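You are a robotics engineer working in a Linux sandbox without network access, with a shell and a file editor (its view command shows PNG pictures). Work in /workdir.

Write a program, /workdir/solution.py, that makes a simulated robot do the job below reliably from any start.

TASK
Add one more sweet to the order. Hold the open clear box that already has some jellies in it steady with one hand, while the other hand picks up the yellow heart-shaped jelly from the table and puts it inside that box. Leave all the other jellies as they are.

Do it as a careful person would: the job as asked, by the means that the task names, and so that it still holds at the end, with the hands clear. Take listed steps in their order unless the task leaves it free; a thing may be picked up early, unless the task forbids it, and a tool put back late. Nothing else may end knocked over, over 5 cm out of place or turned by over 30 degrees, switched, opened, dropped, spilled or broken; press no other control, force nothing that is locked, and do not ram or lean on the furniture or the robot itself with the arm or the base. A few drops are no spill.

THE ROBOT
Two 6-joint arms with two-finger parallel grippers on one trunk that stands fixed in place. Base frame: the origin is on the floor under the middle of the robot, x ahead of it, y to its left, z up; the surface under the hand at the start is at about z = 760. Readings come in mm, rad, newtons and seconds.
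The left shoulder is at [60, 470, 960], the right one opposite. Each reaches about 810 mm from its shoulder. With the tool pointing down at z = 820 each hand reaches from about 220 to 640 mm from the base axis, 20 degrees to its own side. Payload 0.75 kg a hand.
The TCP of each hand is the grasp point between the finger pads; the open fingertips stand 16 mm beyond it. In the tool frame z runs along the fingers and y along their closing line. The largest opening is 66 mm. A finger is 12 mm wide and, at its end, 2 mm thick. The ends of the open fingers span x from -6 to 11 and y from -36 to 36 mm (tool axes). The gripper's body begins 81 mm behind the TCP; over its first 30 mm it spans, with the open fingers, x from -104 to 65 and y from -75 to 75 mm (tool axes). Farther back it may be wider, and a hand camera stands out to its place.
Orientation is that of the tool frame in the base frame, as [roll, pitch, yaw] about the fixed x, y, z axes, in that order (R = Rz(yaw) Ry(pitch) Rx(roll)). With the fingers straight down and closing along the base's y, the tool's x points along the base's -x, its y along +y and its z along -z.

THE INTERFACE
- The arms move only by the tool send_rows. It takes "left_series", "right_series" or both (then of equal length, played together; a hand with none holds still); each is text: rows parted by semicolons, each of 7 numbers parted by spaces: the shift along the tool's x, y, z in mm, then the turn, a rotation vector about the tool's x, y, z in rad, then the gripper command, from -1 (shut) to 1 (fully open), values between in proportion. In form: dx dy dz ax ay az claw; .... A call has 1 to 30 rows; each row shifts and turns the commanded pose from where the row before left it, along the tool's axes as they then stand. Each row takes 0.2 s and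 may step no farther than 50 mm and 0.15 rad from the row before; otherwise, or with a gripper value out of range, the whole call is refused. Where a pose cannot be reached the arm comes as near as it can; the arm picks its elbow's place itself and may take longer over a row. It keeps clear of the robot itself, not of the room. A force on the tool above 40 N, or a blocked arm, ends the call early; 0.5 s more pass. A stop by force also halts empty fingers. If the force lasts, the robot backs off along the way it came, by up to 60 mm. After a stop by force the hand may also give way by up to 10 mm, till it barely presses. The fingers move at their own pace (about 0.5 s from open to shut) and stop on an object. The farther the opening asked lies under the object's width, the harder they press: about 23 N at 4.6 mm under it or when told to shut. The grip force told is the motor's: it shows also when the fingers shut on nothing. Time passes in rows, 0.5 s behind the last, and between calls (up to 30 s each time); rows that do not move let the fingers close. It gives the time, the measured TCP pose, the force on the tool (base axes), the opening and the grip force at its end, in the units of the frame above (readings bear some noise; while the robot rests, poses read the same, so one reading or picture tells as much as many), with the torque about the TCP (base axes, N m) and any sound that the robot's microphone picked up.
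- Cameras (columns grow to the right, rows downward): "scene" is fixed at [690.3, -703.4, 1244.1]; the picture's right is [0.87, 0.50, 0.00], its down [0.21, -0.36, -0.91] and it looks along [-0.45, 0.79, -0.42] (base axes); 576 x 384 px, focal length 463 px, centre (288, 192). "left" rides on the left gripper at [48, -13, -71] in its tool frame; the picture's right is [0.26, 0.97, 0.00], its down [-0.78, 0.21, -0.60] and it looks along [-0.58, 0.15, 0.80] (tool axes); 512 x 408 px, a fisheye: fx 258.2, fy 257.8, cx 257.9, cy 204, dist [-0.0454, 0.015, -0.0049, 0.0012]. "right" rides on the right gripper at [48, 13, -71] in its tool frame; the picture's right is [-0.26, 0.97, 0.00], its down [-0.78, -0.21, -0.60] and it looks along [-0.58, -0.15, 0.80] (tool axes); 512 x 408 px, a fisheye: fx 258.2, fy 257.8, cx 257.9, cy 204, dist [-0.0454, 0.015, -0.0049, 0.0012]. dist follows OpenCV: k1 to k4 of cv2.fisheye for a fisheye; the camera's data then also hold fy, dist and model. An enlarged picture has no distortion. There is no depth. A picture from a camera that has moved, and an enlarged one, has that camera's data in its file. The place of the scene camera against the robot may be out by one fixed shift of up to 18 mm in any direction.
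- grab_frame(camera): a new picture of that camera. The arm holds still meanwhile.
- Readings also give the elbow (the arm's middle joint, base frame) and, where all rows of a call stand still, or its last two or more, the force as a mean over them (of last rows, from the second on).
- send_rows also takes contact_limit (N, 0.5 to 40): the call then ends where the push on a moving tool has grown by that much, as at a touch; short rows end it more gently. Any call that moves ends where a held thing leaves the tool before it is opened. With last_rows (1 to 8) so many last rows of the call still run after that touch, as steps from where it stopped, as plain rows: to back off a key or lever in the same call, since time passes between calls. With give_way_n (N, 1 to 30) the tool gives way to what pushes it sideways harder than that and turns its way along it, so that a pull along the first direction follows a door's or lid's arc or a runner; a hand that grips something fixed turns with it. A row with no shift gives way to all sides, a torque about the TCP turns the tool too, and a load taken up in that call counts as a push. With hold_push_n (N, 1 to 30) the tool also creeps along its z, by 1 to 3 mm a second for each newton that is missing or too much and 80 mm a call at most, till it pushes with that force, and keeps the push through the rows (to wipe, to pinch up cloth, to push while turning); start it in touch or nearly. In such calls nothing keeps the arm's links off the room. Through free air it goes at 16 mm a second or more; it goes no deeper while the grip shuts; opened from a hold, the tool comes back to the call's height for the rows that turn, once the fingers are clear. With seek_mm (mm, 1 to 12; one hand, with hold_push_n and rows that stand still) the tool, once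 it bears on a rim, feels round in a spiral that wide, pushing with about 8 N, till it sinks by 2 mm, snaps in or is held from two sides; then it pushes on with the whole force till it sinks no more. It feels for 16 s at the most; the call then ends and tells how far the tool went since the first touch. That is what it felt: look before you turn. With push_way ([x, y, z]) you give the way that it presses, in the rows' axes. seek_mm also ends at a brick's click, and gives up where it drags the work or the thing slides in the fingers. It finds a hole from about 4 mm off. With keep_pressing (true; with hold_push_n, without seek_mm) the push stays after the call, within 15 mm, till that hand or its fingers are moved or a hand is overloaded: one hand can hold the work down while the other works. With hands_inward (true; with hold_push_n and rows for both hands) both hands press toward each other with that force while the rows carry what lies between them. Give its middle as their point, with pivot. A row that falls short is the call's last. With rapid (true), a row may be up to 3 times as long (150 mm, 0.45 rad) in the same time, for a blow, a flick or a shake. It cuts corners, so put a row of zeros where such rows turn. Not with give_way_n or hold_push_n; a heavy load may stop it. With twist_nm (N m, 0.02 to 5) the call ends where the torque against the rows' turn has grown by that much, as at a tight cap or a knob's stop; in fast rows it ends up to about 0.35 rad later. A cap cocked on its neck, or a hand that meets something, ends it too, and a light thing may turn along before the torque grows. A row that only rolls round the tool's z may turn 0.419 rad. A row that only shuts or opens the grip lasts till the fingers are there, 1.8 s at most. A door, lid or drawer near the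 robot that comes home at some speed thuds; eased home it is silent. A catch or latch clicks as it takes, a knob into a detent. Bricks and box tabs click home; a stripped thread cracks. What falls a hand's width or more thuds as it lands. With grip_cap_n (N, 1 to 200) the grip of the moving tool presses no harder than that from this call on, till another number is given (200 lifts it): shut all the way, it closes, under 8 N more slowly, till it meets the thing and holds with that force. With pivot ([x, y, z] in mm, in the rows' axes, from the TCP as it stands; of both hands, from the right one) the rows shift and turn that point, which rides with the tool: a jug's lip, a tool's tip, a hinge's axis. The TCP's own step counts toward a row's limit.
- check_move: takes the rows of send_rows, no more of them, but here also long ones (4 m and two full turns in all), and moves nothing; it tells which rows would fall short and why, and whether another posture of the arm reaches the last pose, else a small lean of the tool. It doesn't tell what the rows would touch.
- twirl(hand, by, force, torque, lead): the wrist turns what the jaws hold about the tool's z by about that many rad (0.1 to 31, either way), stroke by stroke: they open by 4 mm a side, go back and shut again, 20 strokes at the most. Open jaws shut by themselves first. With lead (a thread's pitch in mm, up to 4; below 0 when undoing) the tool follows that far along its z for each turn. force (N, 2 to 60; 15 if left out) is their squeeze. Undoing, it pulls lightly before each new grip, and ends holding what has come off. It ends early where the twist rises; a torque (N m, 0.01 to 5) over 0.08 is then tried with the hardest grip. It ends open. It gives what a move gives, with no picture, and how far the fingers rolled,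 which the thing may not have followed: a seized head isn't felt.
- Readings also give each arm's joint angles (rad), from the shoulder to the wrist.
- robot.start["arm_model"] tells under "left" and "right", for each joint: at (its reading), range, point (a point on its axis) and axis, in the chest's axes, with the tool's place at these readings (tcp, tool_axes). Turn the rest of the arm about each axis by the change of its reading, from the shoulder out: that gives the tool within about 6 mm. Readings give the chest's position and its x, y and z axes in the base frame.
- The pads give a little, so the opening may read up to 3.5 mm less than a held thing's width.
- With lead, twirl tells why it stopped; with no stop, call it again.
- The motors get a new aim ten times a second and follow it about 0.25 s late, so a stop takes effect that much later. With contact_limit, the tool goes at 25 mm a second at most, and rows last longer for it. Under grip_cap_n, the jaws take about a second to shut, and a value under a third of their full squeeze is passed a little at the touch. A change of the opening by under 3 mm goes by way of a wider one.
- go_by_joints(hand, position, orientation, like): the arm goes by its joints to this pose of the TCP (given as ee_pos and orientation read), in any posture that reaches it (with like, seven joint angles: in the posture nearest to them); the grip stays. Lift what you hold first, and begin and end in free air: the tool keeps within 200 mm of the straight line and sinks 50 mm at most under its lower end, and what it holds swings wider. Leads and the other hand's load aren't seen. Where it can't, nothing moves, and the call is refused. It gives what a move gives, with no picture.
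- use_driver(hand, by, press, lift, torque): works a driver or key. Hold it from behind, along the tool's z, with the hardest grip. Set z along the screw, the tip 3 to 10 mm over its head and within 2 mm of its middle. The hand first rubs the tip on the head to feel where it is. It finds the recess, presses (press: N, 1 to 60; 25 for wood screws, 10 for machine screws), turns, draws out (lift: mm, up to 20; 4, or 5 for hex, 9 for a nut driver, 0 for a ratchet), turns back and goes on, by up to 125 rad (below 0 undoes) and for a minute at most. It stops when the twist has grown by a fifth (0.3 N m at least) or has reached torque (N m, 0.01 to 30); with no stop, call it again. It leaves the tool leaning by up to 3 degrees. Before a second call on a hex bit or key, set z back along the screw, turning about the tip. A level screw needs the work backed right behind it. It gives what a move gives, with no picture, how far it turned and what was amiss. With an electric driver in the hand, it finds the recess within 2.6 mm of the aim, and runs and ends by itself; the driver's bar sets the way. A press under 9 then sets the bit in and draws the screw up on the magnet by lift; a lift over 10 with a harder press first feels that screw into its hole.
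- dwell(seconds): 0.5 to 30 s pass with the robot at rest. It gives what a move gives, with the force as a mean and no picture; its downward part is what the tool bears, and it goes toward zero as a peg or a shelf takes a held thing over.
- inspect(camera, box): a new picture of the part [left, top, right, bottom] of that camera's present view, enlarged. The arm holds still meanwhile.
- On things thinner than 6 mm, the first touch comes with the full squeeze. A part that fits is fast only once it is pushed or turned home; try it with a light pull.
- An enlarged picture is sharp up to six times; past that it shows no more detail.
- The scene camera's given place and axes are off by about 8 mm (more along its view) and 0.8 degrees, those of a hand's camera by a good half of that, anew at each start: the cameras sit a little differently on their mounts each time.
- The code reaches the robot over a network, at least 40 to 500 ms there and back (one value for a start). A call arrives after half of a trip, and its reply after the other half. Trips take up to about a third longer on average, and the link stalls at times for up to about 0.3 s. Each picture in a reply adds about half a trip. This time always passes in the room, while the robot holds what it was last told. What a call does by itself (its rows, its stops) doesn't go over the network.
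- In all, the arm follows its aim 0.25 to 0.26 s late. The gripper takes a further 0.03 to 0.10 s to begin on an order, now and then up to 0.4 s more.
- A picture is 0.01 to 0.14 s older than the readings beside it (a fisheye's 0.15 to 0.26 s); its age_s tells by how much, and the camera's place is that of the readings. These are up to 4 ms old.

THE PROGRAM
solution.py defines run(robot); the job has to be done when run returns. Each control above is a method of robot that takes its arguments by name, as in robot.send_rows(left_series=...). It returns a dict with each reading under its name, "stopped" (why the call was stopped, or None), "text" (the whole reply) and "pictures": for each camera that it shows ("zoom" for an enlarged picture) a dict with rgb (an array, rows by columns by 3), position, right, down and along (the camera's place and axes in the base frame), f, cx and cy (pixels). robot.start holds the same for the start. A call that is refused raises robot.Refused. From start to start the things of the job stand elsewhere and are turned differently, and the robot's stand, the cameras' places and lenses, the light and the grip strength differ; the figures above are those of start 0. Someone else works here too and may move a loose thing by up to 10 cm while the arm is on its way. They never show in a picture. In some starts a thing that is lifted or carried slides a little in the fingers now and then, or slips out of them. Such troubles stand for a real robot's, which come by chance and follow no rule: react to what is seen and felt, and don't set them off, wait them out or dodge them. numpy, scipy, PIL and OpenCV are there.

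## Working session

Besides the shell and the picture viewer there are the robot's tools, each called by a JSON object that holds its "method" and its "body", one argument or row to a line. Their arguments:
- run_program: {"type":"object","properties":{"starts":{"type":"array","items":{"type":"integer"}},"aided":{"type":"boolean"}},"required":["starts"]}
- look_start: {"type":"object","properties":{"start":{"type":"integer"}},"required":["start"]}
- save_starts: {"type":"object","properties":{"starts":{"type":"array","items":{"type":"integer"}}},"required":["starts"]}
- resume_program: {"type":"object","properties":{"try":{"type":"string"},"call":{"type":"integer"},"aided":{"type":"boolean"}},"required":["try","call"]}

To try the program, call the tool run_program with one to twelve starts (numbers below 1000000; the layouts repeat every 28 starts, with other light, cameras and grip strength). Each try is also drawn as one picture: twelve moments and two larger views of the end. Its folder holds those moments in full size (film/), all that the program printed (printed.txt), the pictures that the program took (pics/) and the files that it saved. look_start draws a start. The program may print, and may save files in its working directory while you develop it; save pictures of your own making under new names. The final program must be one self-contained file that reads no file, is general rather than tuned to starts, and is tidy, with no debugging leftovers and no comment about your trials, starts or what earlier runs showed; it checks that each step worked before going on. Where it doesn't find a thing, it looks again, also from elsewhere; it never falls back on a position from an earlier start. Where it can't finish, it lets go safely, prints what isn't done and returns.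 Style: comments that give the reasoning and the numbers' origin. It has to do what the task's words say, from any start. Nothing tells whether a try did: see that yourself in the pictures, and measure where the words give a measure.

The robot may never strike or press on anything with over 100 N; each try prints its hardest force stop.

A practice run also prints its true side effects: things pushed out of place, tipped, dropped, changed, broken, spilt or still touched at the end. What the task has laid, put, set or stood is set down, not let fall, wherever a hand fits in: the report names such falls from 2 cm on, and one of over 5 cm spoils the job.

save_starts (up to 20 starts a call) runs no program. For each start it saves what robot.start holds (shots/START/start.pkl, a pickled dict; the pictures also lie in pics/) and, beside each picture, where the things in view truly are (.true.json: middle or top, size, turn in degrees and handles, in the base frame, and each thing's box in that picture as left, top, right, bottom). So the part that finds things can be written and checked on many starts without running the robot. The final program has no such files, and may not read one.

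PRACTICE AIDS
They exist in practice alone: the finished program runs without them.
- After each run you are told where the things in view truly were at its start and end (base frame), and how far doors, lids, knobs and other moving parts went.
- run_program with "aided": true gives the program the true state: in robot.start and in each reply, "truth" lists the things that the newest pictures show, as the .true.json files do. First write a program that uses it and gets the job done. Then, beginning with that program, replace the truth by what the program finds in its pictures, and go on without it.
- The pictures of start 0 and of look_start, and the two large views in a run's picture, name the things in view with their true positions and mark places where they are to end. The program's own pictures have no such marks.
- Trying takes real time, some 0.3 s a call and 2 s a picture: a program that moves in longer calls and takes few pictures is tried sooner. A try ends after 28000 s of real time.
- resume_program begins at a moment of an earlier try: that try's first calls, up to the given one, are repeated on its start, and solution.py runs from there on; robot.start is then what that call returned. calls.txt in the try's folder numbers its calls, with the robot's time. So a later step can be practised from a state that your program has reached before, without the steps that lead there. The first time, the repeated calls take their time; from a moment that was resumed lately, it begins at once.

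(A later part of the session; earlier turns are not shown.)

View /workdir/viz/m0.png

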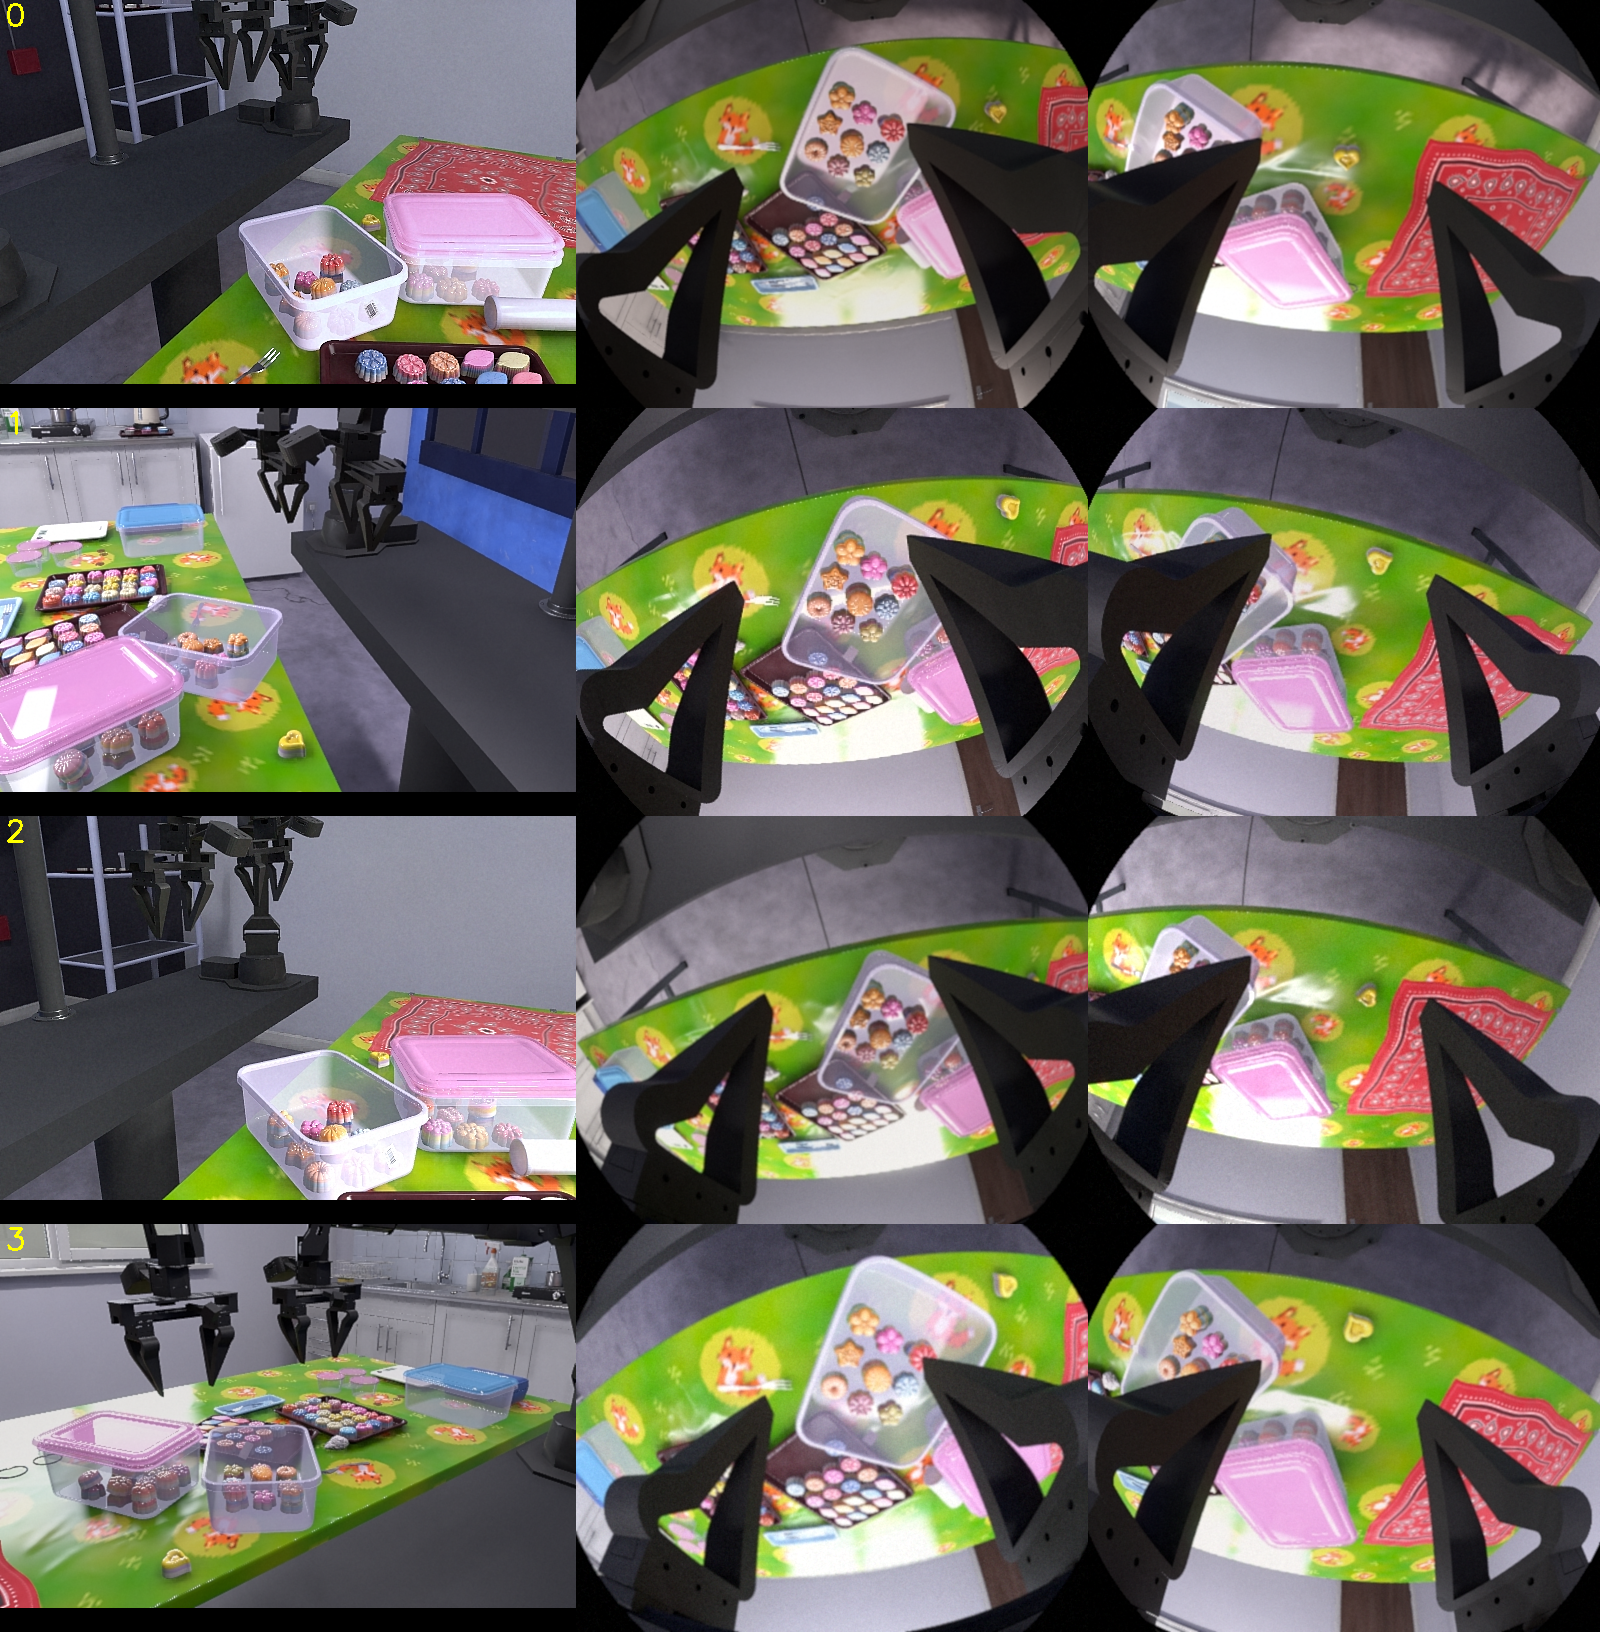

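View /workdir/viz/m1.png

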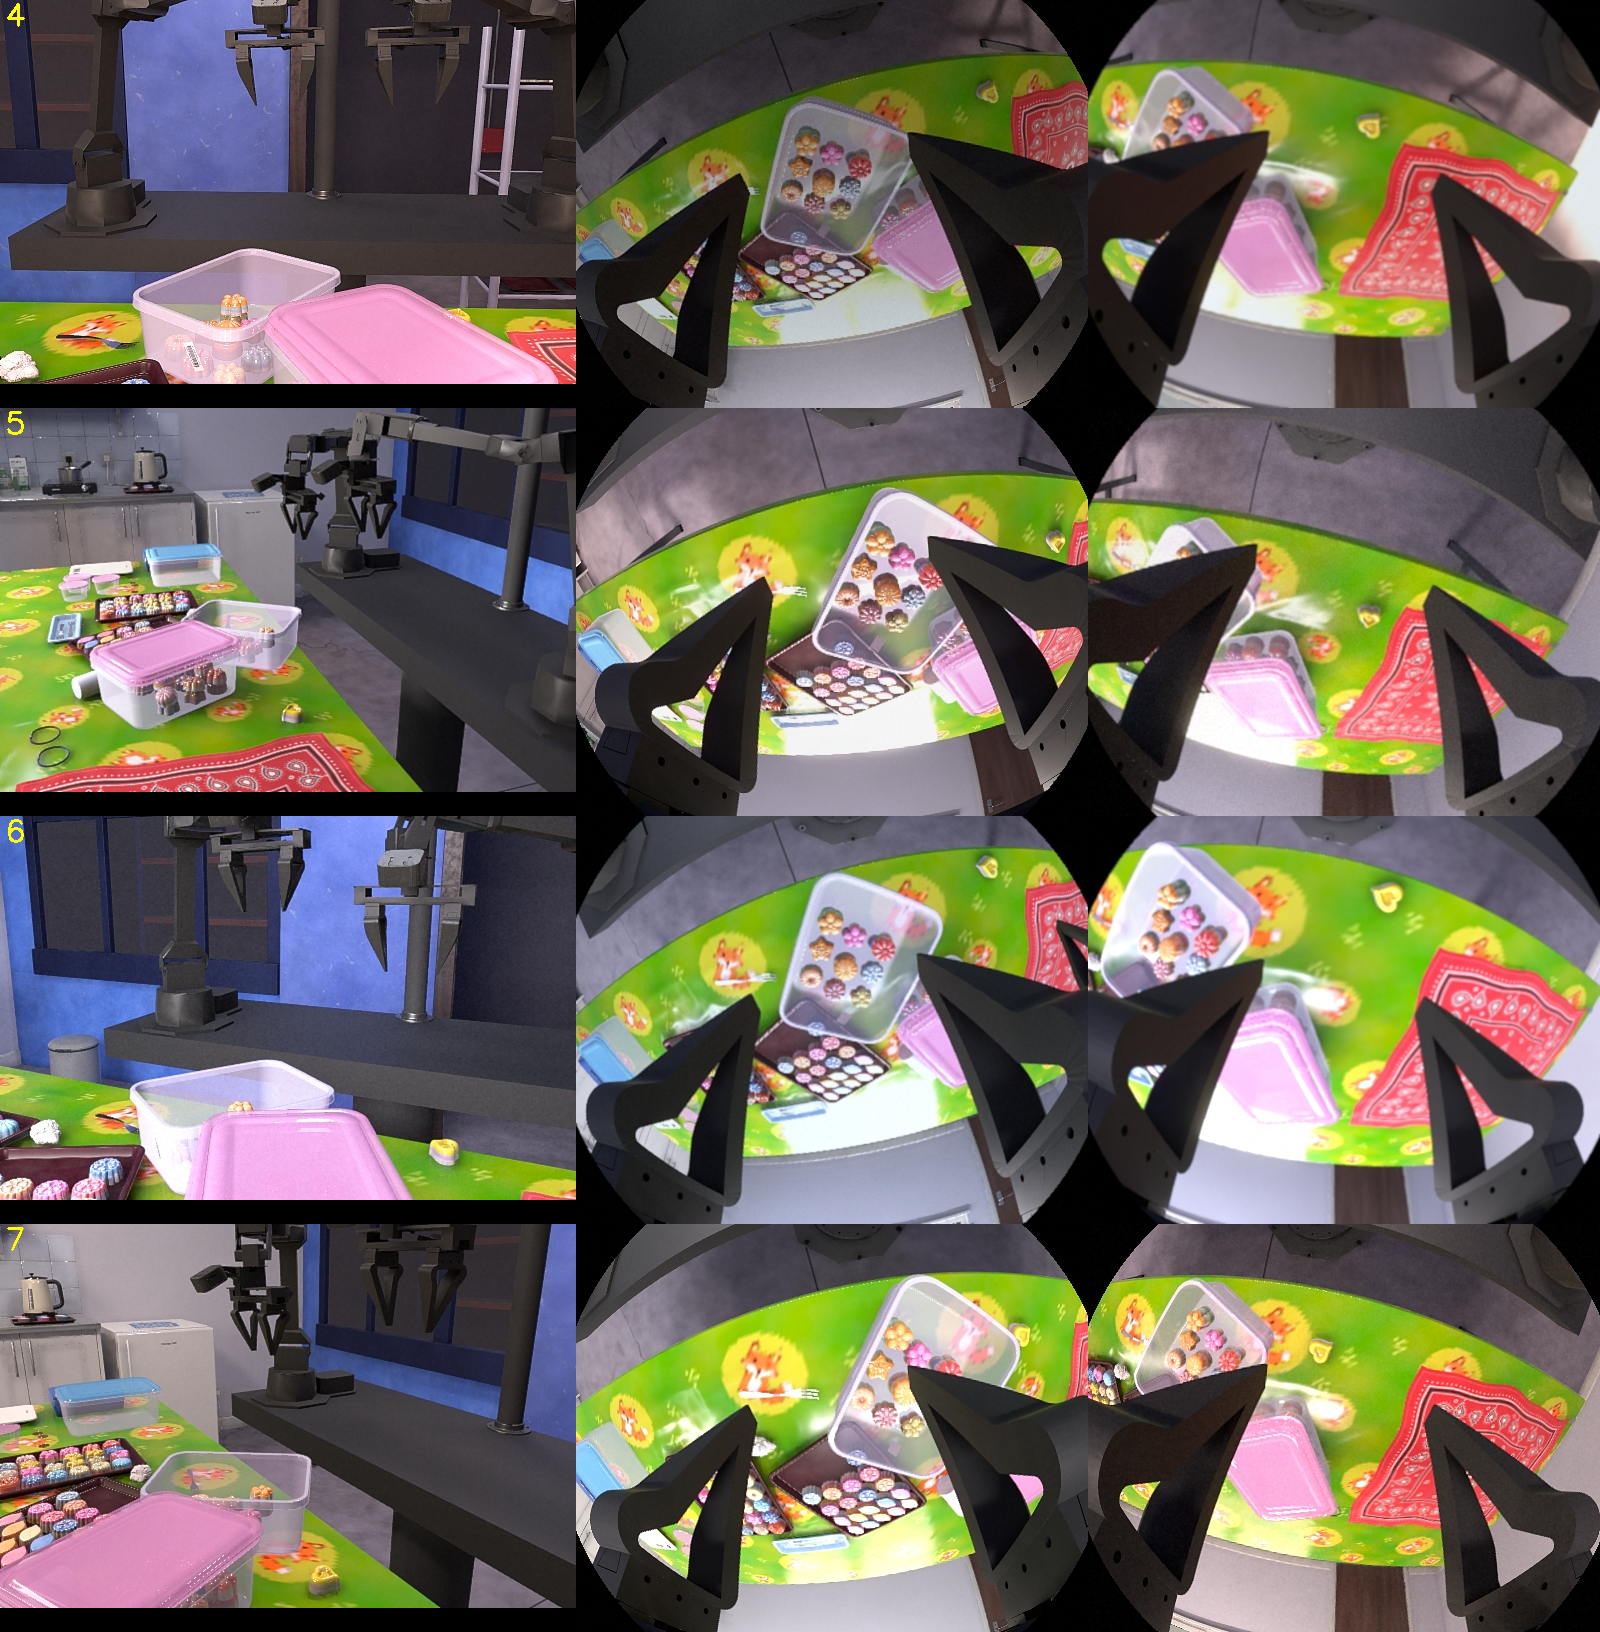

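```bash
cd /workdir && cat > solution.py <<'E'
import numpy as np, pickle
from scipy.spatial.transform import Rotation as Rot
LOG=[]
def pose(r,h): return np.array(r[h+'_ee_pos'],float), Rot.from_euler('xyz',r[h+'_orientation']).as_matrix()
def down(yaw): return Rot.from_euler('z',yaw).as_matrix()@np.diag([-1.,1,-1])
def rows(p0,R0,p1,R1,g,step=30,astep=0.12,tail=0):
    rv=Rot.from_matrix(R0.T@R1).as_rotvec()
    n=max(1,int(np.ceil(max(np.linalg.norm(p1-p0)/step,np.linalg.norm(rv)/astep))))
    out=[];R=R0
    for i in range(n):
        out.append([*(R.T@(p1-p0)/n),*(rv/n),g]);R=R@Rot.from_rotvec(rv/n).as_matrix()
    out+=[[0]*6+[g]]*tail
    return ';'.join(' '.join('%.4f'%v for v in r) for r in out)
def run(robot):
    st={'r':robot.start}
    LOG.append(('start',robot.start))
    T=robot.start['truth']
    print(type(T), T if not isinstance(T,list) else T[:2])
    if isinstance(T,dict): T=T['things']
    box=[t for t in T if t['name']=='order box'][0]; heart=[t for t in T if t['name']=='heart jelly'][0]
    cmd={h:pose(robot.start,h) for h in('left','right')}
    def mv(h,p,R,g=1,**k):
        p=np.array(p,float)
        r=robot.send_rows(**{h+'_series':rows(*cmd[h],p,R,g)},**k)
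        cmd[h]=(p,R); st['r']=r
        q,Q=pose(r,h)
        print(h,'t',r['clock'],'cmd',p.round(1),'err',(q-p).round(1),np.degrees(Rot.from_matrix(Q@R.T).as_rotvec()).round(2),'F',r[h+'_contact_force'],r['stopped'],list(r['pictures']))
        LOG.append(('mv',r))
        return r
    def pic(c):
        r=robot.grab_frame(camera=c);LOG.append(('pic',r));return r
    H=np.array(heart['centre']);B=np.array(box['centre'])
    r=mv('left',[H[0]-30,H[1],1000],down(0)); print(r['text'])
    r=pic('left'); print(r['text'])
    r=mv('left',[H[0]-30,H[1],1000],down(0))
    r=mv('left',[H[0]-30,H[1],1000],down(0))
    for z in (920,860,820):
        mv('left',[H[0],H[1],z],down(0)); pic('left')
    r=robot.inspect(camera='left',box=[180,100,340,240]);LOG.append(('zoom',r)); print(r['text'])
    mv('left',[H[0],H[1],860],down(0.6)); pic('left')
    mv('left',[H[0],H[1],860],down(-0.6)); pic('left')
    mv('left',[H[0]-50,H[1]+60,1000],down(0),g=-1); pic('left')
    a=np.radians(box['yaw']);u=np.array([np.cos(a),np.sin(a),0]);v=np.array([-np.sin(a),np.cos(a),0])
    B[2]=0
    y=a-np.pi/2
    mv('right',B+[0,0,1080],down(0));pic('right')
    mv('right',B+[60,0,1050],down(0));pic('right')
    mv('right',B-60*v+[0,0,1050],down(y));pic('right')
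    for z in (1000,940,890):
        mv('right',B-92*u-60*v+[0,0,z],down(y));pic('right')
    r=robot.inspect(camera='right',box=[150,60,370,260]);LOG.append(('zoom',r))
    pic('scene')
    bb=box['box']
    mv('left',B+20*u+80*v+[0,0,980],down(y));pic('left')
    mv('left',B+20*u+80*v+[0,0,890],down(y));pic('left')
    pic('scene')
    pickle.dump(LOG,open('log.pkl','wb'))
E
```

```text
(no output)
```

{"method": "run_program", "body": {
  "starts": [3],
  "aided": true
}}

```text
start 3: the program crashed; ended at 21 s after 31 calls; force stops 0; side effects: none; picture: runs/003_start3/film.png
truly, at the start (base frame, mm): order box middle [430.0, -47.0, 808.0], turned 55.0 degrees; heart jelly middle [343.0, 167.0, 769.0]; flower jelly middle [367.0, -66.0, 793.0]; swirl jelly middle [367.0, -66.0, 774.0]; shell jelly middle [451.0, -66.0, 794.0]; star jelly middle [413.0, -96.0, 773.0]; flower jelly middle [406.0, -36.0, 772.0]; daisy jelly middle [435.0, 4.0, 792.0]; rose jelly middle [453.0, -67.0, 773.0]; ring jelly middle [457.0, -130.0, 774.0]; heart jelly middle [435.0, 4.0, 772.0]; barcode sticker middle [540.0, -95.0, 806.0], turned 62.0 degrees; daisy jelly middle [497.0, -98.0, 772.0]; dahlia jelly middle [483.0, -24.0, 773.0]; flower jelly middle [527.0, 129.0, 794.0]; flower jelly middle [528.0, -55.0, 772.0]
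truly, at the end (base frame, mm): order box middle [430.0, -47.0, 808.0], turned 55.0 degrees; heart jelly middle [343.0, 167.0, 769.0]; flower jelly middle [367.0, -66.0, 793.0]; star jelly middle [413.0, -96.0, 773.0]; swirl jelly middle [367.0, -66.0, 774.0]; dessert fork middle [425.0, -255.0, 764.0], turned 76.0 degrees; ring jelly middle [457.0, -130.0, 774.0]; shell jelly middle [451.0, -66.0, 794.0]; flower jelly middle [406.0, -36.0, 772.0]; rose jelly middle [453.0, -67.0, 773.0]; daisy jelly middle [497.0, -98.0, 772.0]; daisy jelly middle [435.0, 4.0, 792.0]; barcode sticker middle [540.0, -95.0, 806.0], turned 62.0 degrees; heart jelly middle [435.0, 4.0, 772.0]; dahlia jelly middle [483.0, -24.0, 773.0]; crumpled tissue middle [508.0, -322.0, 772.0]
, 0.15, -0.02]
left_finger_gap: 66.0
left_gripper_force: 0.0
left_joint angles: [0.88, 0.161, 0.0, 1.587, 0.0, 1.419, 0.878]
left_elbow: [128.1, 388.2, 1247.1]
right_ee_pos: [341.3, -95.5, 1040.5]
right_orientation: [-3.133, -0.007, -3.14]
right_contact_force: [2.5, 4.3, 3.7]
right_moment: [-0.22, 0.26, 0.01]
right_finger_gap: 66.0
right_gripper_force: 0.2
right_joint angles: [0.927, 0.401, 0.0, 1.079, 0.0, 1.674, 0.925]
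right_elbow: [163.1, -332.0, 1212.8]
left joints allow a turn about the tool's z of: [3.84, -2.094]
chest position: [0.0, 0.0, 960.1]
chest axes: [[1.0, 0.0, 0.0], [0.0, 1.0, 0.0], [0.0, 0.0, 1.0]]
taken
left t 1.9 cmd [ 313.  167. 1000.] err [-0.2 -2.1 -6.3] [ 1.12  0.8  -0.1 ] F [11.4, -15.5, 3.4] None []
left t 2.7 cmd [ 313.  167. 1000.] err [-0.2 -2.  -6.3] [ 1.12  0.8  -0.1 ] F [11.9, -14.1, 3.2] None []
left t 3.8 cmd [343. 167. 920.] err [ 0.8 -1.3  9.4] [-0.49 -0.52 -0.09] F [1.9, -3.4, 6.3] None []
left t 4.9 cmd [343. 167. 860.] err [ 1.5 -0.7  9.1] [-0.49 -0.52 -0.09] F [3.0, -3.6, 6.2] None []
left t 6.0 cmd [343. 167. 820.] err [ 2.  -1.5  8.1] [-0.49 -0.52  0.03] F [3.7, -2.8, 5.9] None []
2.88 times; it has an f, cx and cy of its own
left t 7.8 cmd [343. 167. 860.] err [ -4.1   4.1 -12.4] [ 1.08  1.22 -0.49] F [-1.2, 1.2, -9.8] None []
left t 10.5 cmd [343. 167. 860.] err [-2.5  2.6 -9.5] [1.07 1.21 0.48] F [-2.9, 2.6, -7.9] None []
left t 12.4 cmd [ 293.  227. 1000.] err [ 3.  -1.3 -7. ] [ 0.09  0.29 -0.32] F [9.3, -10.5, 0.3] None []
right t 13.8 cmd [ 430.  -47. 1080.] err [-38.4 -20.6 -10.5] [ 0.09 -0.17  0.09] F [-6.7, -6.8, -2.4] None []
right t 14.7 cmd [ 490.  -47. 1050.] err [-94.1 -21.3  16.6] [ 0.21 -0.29 -0.02] F [-4.6, -6.1, -0.7] None []
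right t 16.6 cmd [ 479.1  -81.4 1050. ] err [-92.1 -19.8  -2.1] [-1.36  1.22  0.71] F [19.6, 22.9, 10.8] None []
right t 18.1 cmd [ 426.4 -156.8 1000. ] err [-93.1 -21.    4.2] [-0.9   0.77  0.13] F [12.0, 13.5, 3.4] None []
right t 19.2 cmd [ 426.4 -156.8  940. ] err [-95.1 -23.9  20.2] [ 0.63 -0.65  0.13] F [0.5, 1.7, 6.4] None []
right t 20.2 cmd [ 426.4 -156.8  890. ] err [-94.6 -23.5  19.8] [ 0.63 -0.65  0.13] F [0.0, 2.5, 6.1] None []
Traceback (most recent call last):
  File "solution.py", line 53, in run
    bb=box['box']
       ~~~^^^^^^^
KeyError: 'box'
```

```bash
cd /workdir && ls runs/003_start3 runs/003_start3/pics && head -c 3000 runs/003_start3/printed.txt && cat runs/003_start3/calls.txt | cut -c1-200
```

```text
runs/003_start3:
calls.txt
film
film.png
pics
printed.txt
solution.py

runs/003_start3/pics:
000_left.json
000_left.png
000_right.json
000_right.png
000_scene.json
000_scene.png
002_left.json
002_left.png
006_left.json
006_left.png
008_left.json
008_left.png
011_left.json
011_left.png
012_zoom.json
012_zoom.png
014_left.json
014_left.png
016_left.json
016_left.png
019_left.json
019_left.png
021_right.json
021_right.png
023_right.json
023_right.png
025_right.json
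025_right.png
028_right.json
028_right.png
030_right.json
030_right.png
032_right.json
032_right.png
033_zoom.json
033_zoom.png
034_scene.json
034_scene.png
<class 'list'> [{'name': 'order box', 'centre': [430.0, -47.0, 808.0], 'size': [189.0, 251.0, 96.0], 'yaw': 55.0, 'tilt': 0, 'foot_top_z': [760.0, 856.0]}, {'name': 'heart jelly', 'centre': [343.0, 167.0, 769.0], 'corners': [[327.0, 154.0, 766.0], [361.0, 155.0, 760.0], [351.0, 185.0, 761.0], [333.0, 187.0, 760.0]], 'top_z': 782.0}]
left t 1.0 cmd [ 313.  167. 1000.] err [ 0.4 -2.8 -5.7] [ 1.12  0.8  -0.1 ] F [12.7, -15.0, 3.6] None []
clock: 1.0
left_ee_pos: [313.4, 164.2, 994.3]
left_orientation: [3.122, -0.014, 3.14]
left_contact_force: [12.7, -15.0, 3.6]
left_moment: [0.34, 0.15, -0.02]
left_finger_gap: 66.0
left_gripper_force: 0.0
left_joint angles: [0.88, 0.161, 0.0, 1.587, 0.0, 1.419, 0.878]
left_elbow: [128.1, 388.2, 1247.1]
right_ee_pos: [341.3, -95.5, 1040.5]
right_orientation: [-3.133, -0.007, -3.14]
right_contact_force: [2.5, 4.3, 3.7]
right_moment: [-0.22, 0.26, 0.01]
right_finger_gap: 66.0
right_gripper_force: 0.2
right_joint angles: [0.927, 0.401, 0.0, 1.079, 0.0, 1.674, 0.925]
right_elbow: [163.1, -332.0, 1212.8]
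left joints allow a turn about the tool's z of: [3.84, -2.094]
chest position: [0.0, 0.0, 960.1]
chest axes: [[1.0, 0.0, 0.0], [0.0, 1.0, 0.0], [0.0, 0.0, 1.0]]
taken
left t 1.9 cmd [ 313.  167. 1000.] err [-0.2 -2.1 -6.3] [ 1.12  0.8  -0.1 ] F [11.4, -15.5, 3.4] None []
left t 2.7 cmd [ 313.  167. 1000.] err [-0.2 -2.  -6.3] [ 1.12  0.8  -0.1 ] F [11.9, -14.1, 3.2] None []
left t 3.8 cmd [343. 167. 920.] err [ 0.8 -1.3  9.4] [-0.49 -0.52 -0.09] F [1.9, -3.4, 6.3] None []
left t 4.9 cmd [343. 167. 860.] err [ 1.5 -0.7  9.1] [-0.49 -0.52 -0.09] F [3.0, -3.6, 6.2] None []
left t 6.0 cmd [343. 167. 820.] err [ 2.  -1.5  8.1] [-0.49 -0.52  0.03] F [3.7, -2.8, 5.9] None []
2.88 times; it has an f, cx and cy of its own
left t 7.8 cmd [343. 167. 860.] err [ -4.1   4.1 -12.4] [ 1.08  1.22 -0.49] F [-1.2, 1.2, -9.8] None []
left t 10.5 cmd [343. 167. 860.] err [-2.5  2.6 -9.5] [1.07 1.21 0.48] F [-2.9, 2.6, -7.9] None []
left t 12.4 cmd [ 293.  227. 1000.] err [ 3.  -1.3 -7. ] [ 0.09  0.29 -0.32] F [9.3, -10.5, 0.3] None []
right t 13.8 cmd [ 430.  -47. 1080.] err [-38.4 -20.6 -10.5] [ 0.09 -0.17  0.09] F [-6.7, -6.8, -2.4] None []
right t 14.7 cmd [ 490.  -47. 1050.] err [-94.1 -21.3  16.6] [ 0.21 -0.29 -0.02] F [-4.6, -6.1, -0.7] None []
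right t 16.6 cmd [ 479.1  -81.4 1050. ] err [-92.1 -19.8  -2.1] [-1.36  1.22  0.71] F [19.6, 22.9, 10.8] None []
right t 18.1 cmd [ 426.4 -156.8 1000. ] err [-93.1 -21.    4.2] [-0.9   0.77  0.13] F [12.0, 13.5, 3.4] None []
right t 19.2 cmd [ 426.4 -156.8  940. ] err [-95.1 -23.9  20.2] [ 0.63 -0.65  0.13] F [0.5, 1.7, 6.4] None []
right t 20.2 cmd [ 426.4 -156.8  890. ] err [-94.6 -23.5  19.8] [ 0.63 -0.65  0.13] F [0.0, 2.5, 6.1] None []
Traceback (most recent call last):
2 1.1 s grab_frame
3 1.9 s send_rows
4 2.7 s send_rows
5 3.8 s send_rows
6 3.9 s grab_frame
7 4.9 s send_rows
8 5.0 s grab_frame
9 6.0 s send_rows
10 6.1 s grab_frame
11 6.2 s inspect
12 7.8 s send_rows
13 7.9 s grab_frame
14 10.5 s send_rows
15 10.6 s grab_frame
16 12.4 s send_rows
17 12.4 s grab_frame
18 13.8 s send_rows
19 13.9 s grab_frame
20 14.7 s send_rows
21 14.8 s grab_frame
22 16.6 s send_rows
23 16.7 s grab_frame
24 18.1 s send_rows
25 18.1 s grab_frame
26 19.2 s send_rows
27 19.2 s grab_frame
28 20.2 s send_rows
29 20.3 s grab_frame
30 20.4 s inspect
31 20.5 s grab_frame
```

View /workdir/runs/003_start3/film.png

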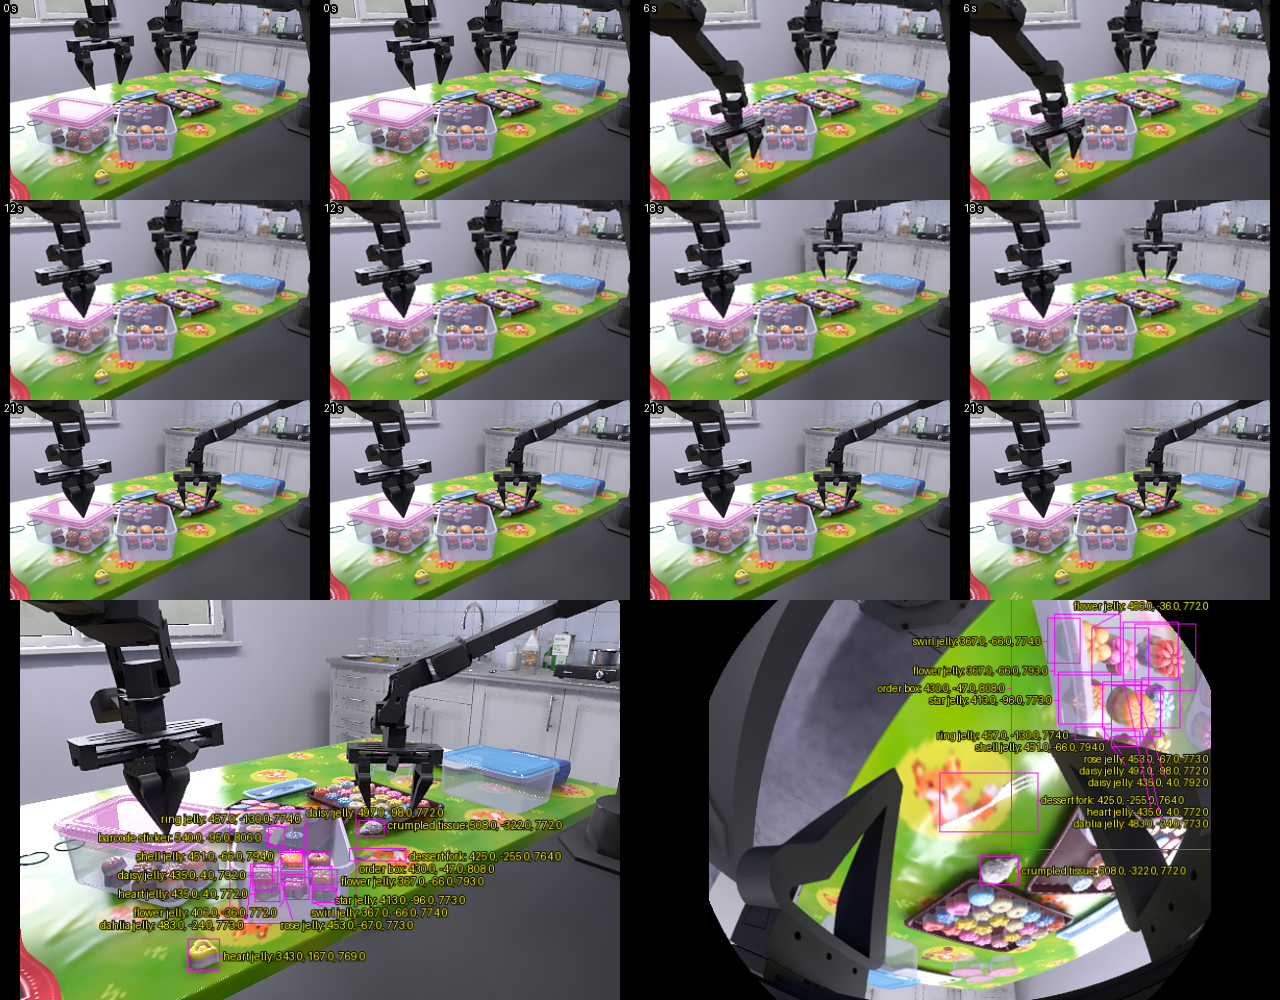

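```bash
cd /workdir && cat > dev/grid.py <<'E'
import sys,cv2,numpy as np,os
def grid(files,cols=3,w=512,h=408):
    ims=[]
    for f in files:
        im=cv2.imread(f) if isinstance(f,str) else f
        s=min(w/im.shape[1],h/im.shape[0])
        im=cv2.resize(im,None,fx=s,fy=s,interpolation=cv2.INTER_AREA if s<1 else cv2.INTER_CUBIC)[:h,:w]
        c=np.zeros((h,w,3),np.uint8);c[:im.shape[0],:im.shape[1]]=im
        if isinstance(f,str): cv2.putText(c,os.path.basename(f)[:-4],(5,18),0,0.6,(0,255,255),1)
        ims.append(c)
    while len(ims)%cols: ims.append(np.zeros((h,w,3),np.uint8))
    return np.vstack([np.hstack(ims[i:i+cols]) for i in range(0,len(ims),cols)])
if __name__=='__main__':
    cv2.imwrite(sys.argv[1],grid(sys.argv[3:],int(sys.argv[2])))
E
cd runs/003_start3/pics; cat 012_zoom.json; python3 -c "
import cv2;print(cv2.imread('012_zoom.png').shape,cv2.imread('033_zoom.png').shape)"; python3 /workdir/dev/grid.py /workdir/viz/a.png 3 006_left.png 011_left.png 012_zoom.png 019_left.png 025_right.png 033_zoom.png
```

```text
{"position": [296.4, 153.1, 898.4], "right": [-0.255, 0.9669, -0.0109], "down": [0.7711, 0.2101, 0.601], "along": [0.5834, 0.1448, -0.7992], "f": 744.1, "cx": 248.5, "cy": 368.5, "age_s": 0.23}(512, 512, 3) (512, 512, 3)
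```

View /workdir/viz/a.png

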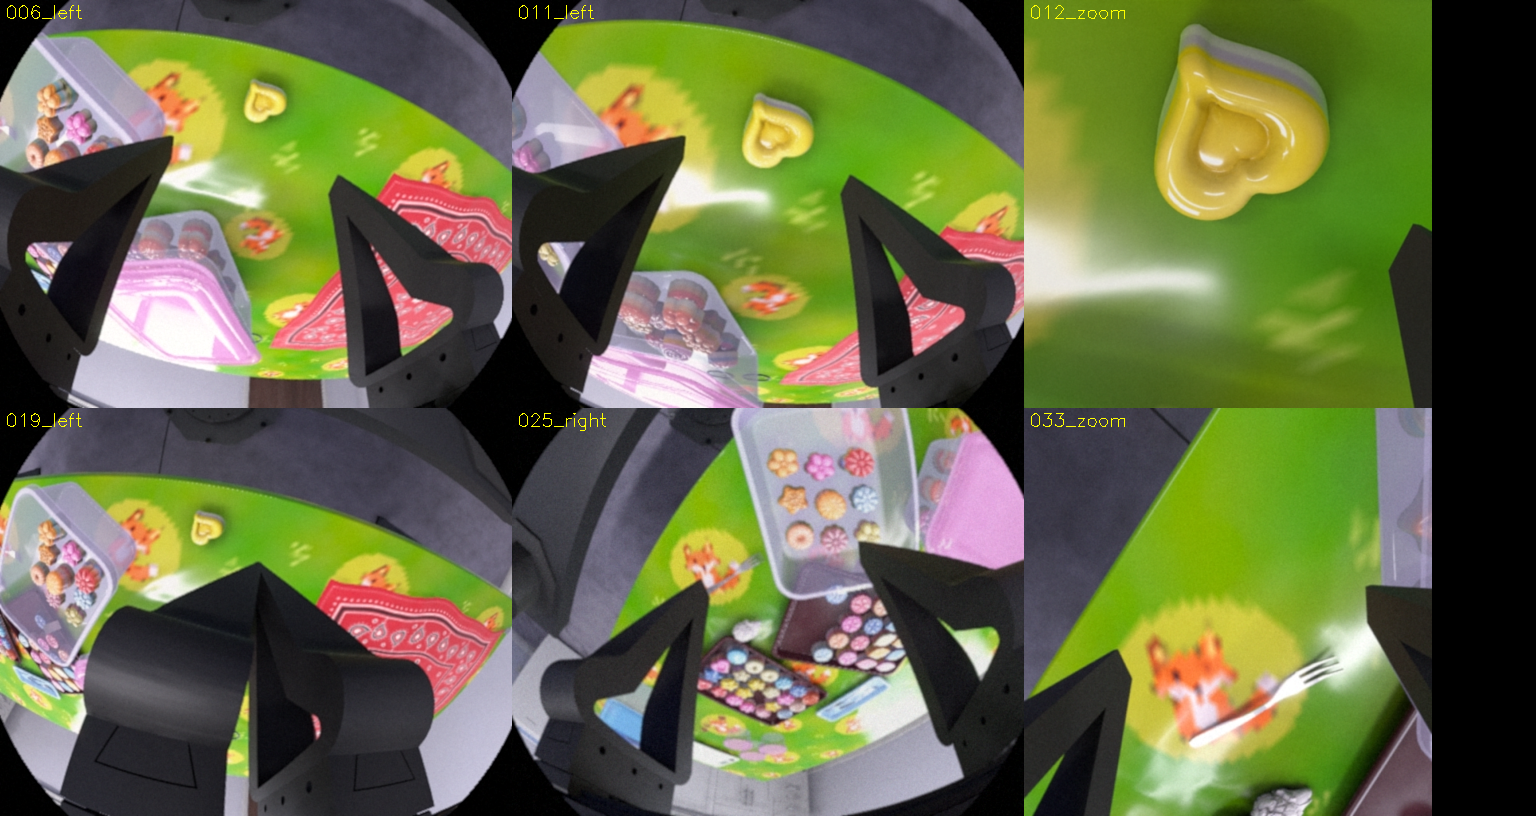

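```bash
cd /workdir && python3 - <<'E'
s=open('solution.py').read()
head=s[:s.index("    H=np.array(heart")]
head=head.replace("    print(type(T), T if not isinstance(T,list) else T[:2])\n","")
open('dev/head.py','w').write(head)
body='''
    def zoom(c,P,half):
        k=robot.start['pictures']['scene'];d=np.array(P)-k['position']
        x=k['cx']+k['f']*d@k['right']/(d@k['along']);y=k['cy']+k['f']*d@k['down']/(d@k['along'])
        r=robot.inspect(camera='scene',box=[int(x-half),max(0,int(y-half)),int(x+half),max(0,int(y-half))+2*half]);LOG.append(('zoom',r))
    H=np.array(heart['centre']);B=np.array(box['centre'])
    mv('right',[280,-300,1050],down(0))
    for y in (0.22-0.44,np.pi/2-0.22,0.6):
        mv('left',[330,100,1060],down(y)); zoom('scene',[330,100,1120],70)
    mv('left',[300,230,1000],down(0));pic('left')
    a=np.radians(box['yaw']);u=np.array([np.cos(a),np.sin(a),0]);v=np.array([-np.sin(a),np.cos(a),0])
    B[2]=0
    y=a-np.pi/2
    mv('right',[330,-170,1050],down(0));pic('right')
    mv('right',[380,-170,1050],down(0));pic('right')
    mv('right',B+30*v-30*u+[0,0,1050],down(y));pic('right')
    for z in (1000,940,890):
        mv('right',B-92*u-30*v+[0,0,z],down(y));pic('right')
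    r=robot.inspect(camera='right',box=[150,40,370,240]);LOG.append(('zoom',r))
    mv('right',B-92*u-130*v+[0,-100,1000],down(y));pic('right')
    lean=Rot.from_rotvec(np.radians(-18)*u).as_matrix()
    print(lean@down(y))
    mv('left',B+35*u+140*v+[0,0,980],lean@down(y));pic('left')
    mv('left',B+35*u+80*v+[0,0,920],lean@down(y));pic('left')
    mv('left',B+35*u+75*v+[0,0,860],lean@down(y));pic('left')
    r=robot.check_move(left_series='0 0 10 0 0 0 1; -200 0 0 0 0 0 1');print(r)
    pic('scene')
    pickle.dump(LOG,open('log.pkl','wb'))
'''
open('solution.py','w').write(head+body)
E
```

```text
(no output)
```

{"method": "run_program", "body": {
  "starts": [4],
  "aided": true
}}

```text
start 4: the program ran to its end; ended at 26 s after 32 calls; force stops 0; side effects: none; picture: runs/004_start4/film.png
truly, at the start (base frame, mm): order box middle [430.0, -147.0, 808.0], turned 55.0 degrees; heart jelly middle [358.0, 172.0, 769.0]; flower jelly middle [367.0, -166.0, 793.0]; swirl jelly middle [367.0, -166.0, 774.0]; daisy jelly middle [435.0, -96.0, 792.0]; flower jelly middle [406.0, -136.0, 772.0]; shell jelly middle [451.0, -166.0, 794.0]; heart jelly middle [435.0, -96.0, 772.0]; star jelly middle [413.0, -196.0, 773.0]; rose jelly middle [453.0, -167.0, 773.0]; dahlia jelly middle [483.0, -124.0, 773.0]; ring jelly middle [457.0, -230.0, 774.0]; flower jelly middle [527.0, 29.0, 794.0]; daisy jelly middle [497.0, -198.0, 772.0]; barcode sticker middle [540.0, -195.0, 806.0], turned 62.0 degrees; shell jelly middle [545.0, -24.0, 794.0]
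truly, at the end (base frame, mm): order box middle [430.0, -147.0, 808.0], turned 55.0 degrees; heart jelly middle [358.0, 172.0, 769.0]; daisy jelly middle [435.0, -96.0, 792.0]; heart jelly middle [435.0, -96.0, 772.0]; flower jelly middle [406.0, -136.0, 772.0]; flower jelly middle [367.0, -166.0, 793.0]; shell jelly middle [451.0, -166.0, 794.0]; swirl jelly middle [367.0, -166.0, 774.0]; dahlia jelly middle [483.0, -124.0, 773.0]; rose jelly middle [453.0, -167.0, 773.0]; star jelly middle [413.0, -196.0, 773.0]; shell jelly middle [545.0, -24.0, 794.0]; flower jelly middle [528.0, -155.0, 772.0]; daisy jelly middle [497.0, -198.0, 772.0]; ring jelly middle [545.0, -25.0, 774.0]; flower jelly middle [527.0, 29.0, 794.0]
: [[416.0, -95.0, 788.0], [442.0, -116.0, 784.0], [455.0, -90.0, 787.0], [435.0, -76.0, 790.0]], 'top_z': 806.0}, {'name': 'heart jelly', 'centre': [435.0, -96.0, 772.0], 'corners': [[417.0, -104.0, 763.0], [430.0, -117.0, 763.0], [456.0, -96.0, 769.0], [430.0, -75.0, 763.0]], 'top_z': 784.0}, {'name': 'flower jelly', 'centre': [406.0, -136.0, 772.0], 'corners': [[386.0, -130.0, 764.0], [399.0, -156.0, 763.0], [427.0, -135.0, 769.0], [406.0, -116.0, 769.0]], 'top_z': 786.0}, {'name': 'flower jelly', 'centre': [367.0, -166.0, 793.0], 'corners': [[347.0, -165.0, 790.0], [374.0, -185.0, 784.0], [387.0, -159.0, 785.0], [367.0, -146.0, 791.0]], 'top_z': 807.0}, {'name': 'shell jelly', 'centre': [451.0, -166.0, 794.0], 'corners': [[432.0, -166.0, 786.0], [452.0, -186.0, 791.0], [471.0, -171.0, 791.0], [452.0, -146.0, 791.0]], 'top_z': 808.0}, {'name': 'swirl jelly', 'centre': [367.0, -166.0, 774.0], 'corners': [[346.0, -166.0, 769.0], [367.0, -187.0, 769.0], [388.0, -166.0, 769.0], [367.0, -146.0, 769.0]], 'top_z': 784.0}, {'name': 'dahlia jelly', 'centre':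 [483.0, -124.0, 773.0], 'corners': [[464.0, -119.0, 765.0], [478.0, -143.0, 765.0], [503.0, -129.0, 765.0], [488.0, -105.0, 765.0]], 'top_z': 787.0}, {'name': 'rose jelly', 'centre': [453.0, -167.0, 773.0], 'corners': [[434.0, -160.0, 764.0], [447.0, -186.0, 764.0], [473.0, -172.0, 764.0], [459.0, -146.0, 764.0]], 'top_z': 786.0}, {'name': 'star jelly', 'centre': [413.0, -196.0, 773.0], 'corners': [[396.0, -198.0, 771.0], [405.0, -216.0, 764.0], [431.0, -198.0, 771.0], [413.0, -175.0, 770.0]], 'top_z': 786.0}, {'name': 'shell jelly', 'centre': [545.0, -24.0, 794.0], 'corners': [[525.0, -24.0, 792.0], [539.0, -44.0, 787.0], [565.0, -24.0, 791.0], [545.0, -4.0, 791.0]], 'top_z': 807.0}, {'name': 'flower jelly', 'centre': [528.0, -155.0, 772.0], 'corners': [[508.0, -148.0, 764.0], [521.0, -175.0, 763.0], [549.0, -154.0, 769.0], [528.0, -135.0, 769.0]], 'top_z': 786.0}, {'name': 'daisy jelly', 'centre': [497.0, -198.0, 772.0], 'corners': [[477.0, -198.0, 769.0], [504.0, -219.0, 764.0], [517.0, -193.0, 764.0], [493.0, -180.0, 765.0]], 'top_z': 786.0}, {'name': 'ring jelly', 'centre': [545.0, -25.0, 774.0], 'corners': [[525.0, -31.0, 764.0], [545.0, -45.0, 769.0], [565.0, -18.0, 764.0], [545.0, -4.0, 769.0]], 'top_z': 785.0}, {'name': 'flower jelly', 'centre': [527.0, 29.0, 794.0], 'corners': [[508.0, 30.0, 791.0], [534.0, 10.0, 785.0], [547.0, 35.0, 786.0], [527.0, 49.0, 791.0]], 'top_z': 808.0}], 'pictures': {}}
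```

```bash
cd /workdir/runs/004_start4; cut -c1-700 printed.txt; cd pics; ls *.png | tr '\n' ' '; z=($(ls *zoom.png)); python3 /workdir/dev/grid.py /workdir/viz/a.png 3 ${z[@]} $(ls *left.png | tail -1) $(ls *scene.png | tail -1)
```

```text
right t 2.0 cmd [ 280. -300. 1050.] err [ 2.2  2.3 -0.5] [-0.32  0.69  0.32] F [8.5, 8.5, 5.3] None []
left t 3.1 cmd [ 330.  100. 1060.] err [-3.6  3.4  2.8] [ 0.03 -0.01  0.02] F [-7.3, 11.2, -4.6] None []
left t 6.5 cmd [ 330.  100. 1060.] err [-0.9  0.6  2.6] [-0.27 -0.15 -0.18] F [-4.5, 6.4, -1.7] None []
left t 8.6 cmd [ 330.  100. 1060.] err [-1.3  0.7  2.6] [-0.27  0.02  0.44] F [-6.5, 8.5, -2.4] None []
left t 10.2 cmd [ 300.  230. 1000.] err [ 3.2 -3.9 -2.9] [0.49 0.8  0.09] F [9.8, -9.4, 1.7] None []
right t 11.8 cmd [ 330. -170. 1050.] err [-1.1 -2.9  3.3] [0.44 0.   0.02] F [-8.8, -11.1, -7.2] None []
right t 12.9 cmd [ 380. -170. 1050.] err [-3.4 -1.7  2.8] [0.44 0.   0.09] F [-11.5, -10.5, -8.5] None []
right t 14.7 cmd [ 388.2 -154.4 1050. ] err [ 0.3 -2.1  3.3] [ 0.47 -0.19  0.19] F [-12.2, -13.7, -8.1] None []
right t 16.1 cmd [ 401.8 -239.6 1000. ] err [ 0.1  2.  -8.2] [-0.53  1.21  0.08] F [15.4, 10.6, 1.9] None []
right t 17.2 cmd [ 401.8 -239.6  940. ] err [0.9 0.2 7.3] [ 0.69 -0.48  0.19] F [1.2, 1.7, 5.7] None []
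right t 18.2 cmd [ 401.8 -239.6  890. ] err [2.5 0.6 7.2] [ 0.64 -0.45  0.07] F [2.1, 0.5, 6.2] None []
right t 20.3 cmd [ 483.7 -396.9 1000. ] err [-0.2  1.3 -6.9] [0.52 0.9  0.07] F [-7.4, -1.3, -6.2] None []
[[-7.79059890e-01  5.73576436e-01  2.53131903e-01]
 [ 5.45503607e-01  8.19152044e-01 -1.77244866e-01]
 [-3.09016994e-01 -7.01039794e-17 -9.51056516e-01]]
left t 23.0 cmd [335.4 -38.  980. ] err [-2.2  2.5  3.3] [0.2  0.22 0.31] F [-8.1, 19.6, -6.0] None []
left t 24.2 cmd [384.5 -72.4 920. ] err [-2.1  1.4  4.2] [ 0.26  0.04 -0.04] F [-13.9, 24.5, -3.4] None []
left t 25.4 cmd [388.6 -75.3 860. ] err [-0.1 -2.2  8.4] [-0.22  0.03 -0.28] F [0.2, -3.2, 5.6] None []
{'stopped': None, 'text': 'left hand would fall short: row 2 (row 2: joint 2 at its end (1 is at the shoulder); short by 182.0 mm and 0.0 rad; no clear posture reaches the last pose from here)', 'left hand would fall short': 'row 2 (row 2: joint 2 at its end (1 is at the shoulder); short by 182.0 mm and 0.0 rad; no clear posture reaches the last pose from here)', 'truth': [{'name': 'order box', 'centre': [430.0, -147.0, 808.0], 'size': [189.0, 251.0, 96.0], 'yaw': 55.0, 'tilt': 0, 'foot_top_z': [760.0, 856.0]}, {'name': 'heart jelly', 'centre': [358.0, 172.0, 769.0], 'corners': [[339.0, 181.0, 766.0], [353.0, 151.0, 760.0], [371.0, 157.0, 761.0], [372.0, 188.0, 760.0]], 'top_z': 782.0}, {'na
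000_left.png 000_right.png 000_scene.png 003_zoom.png 006_zoom.png 008_zoom.png 010_left.png 013_right.png 015_right.png 017_right.png 019_right.png 022_right.png 024_right.png 025_zoom.png 027_right.png 030_left.png 032_left.png 034_left.png 036_scene.png 
```

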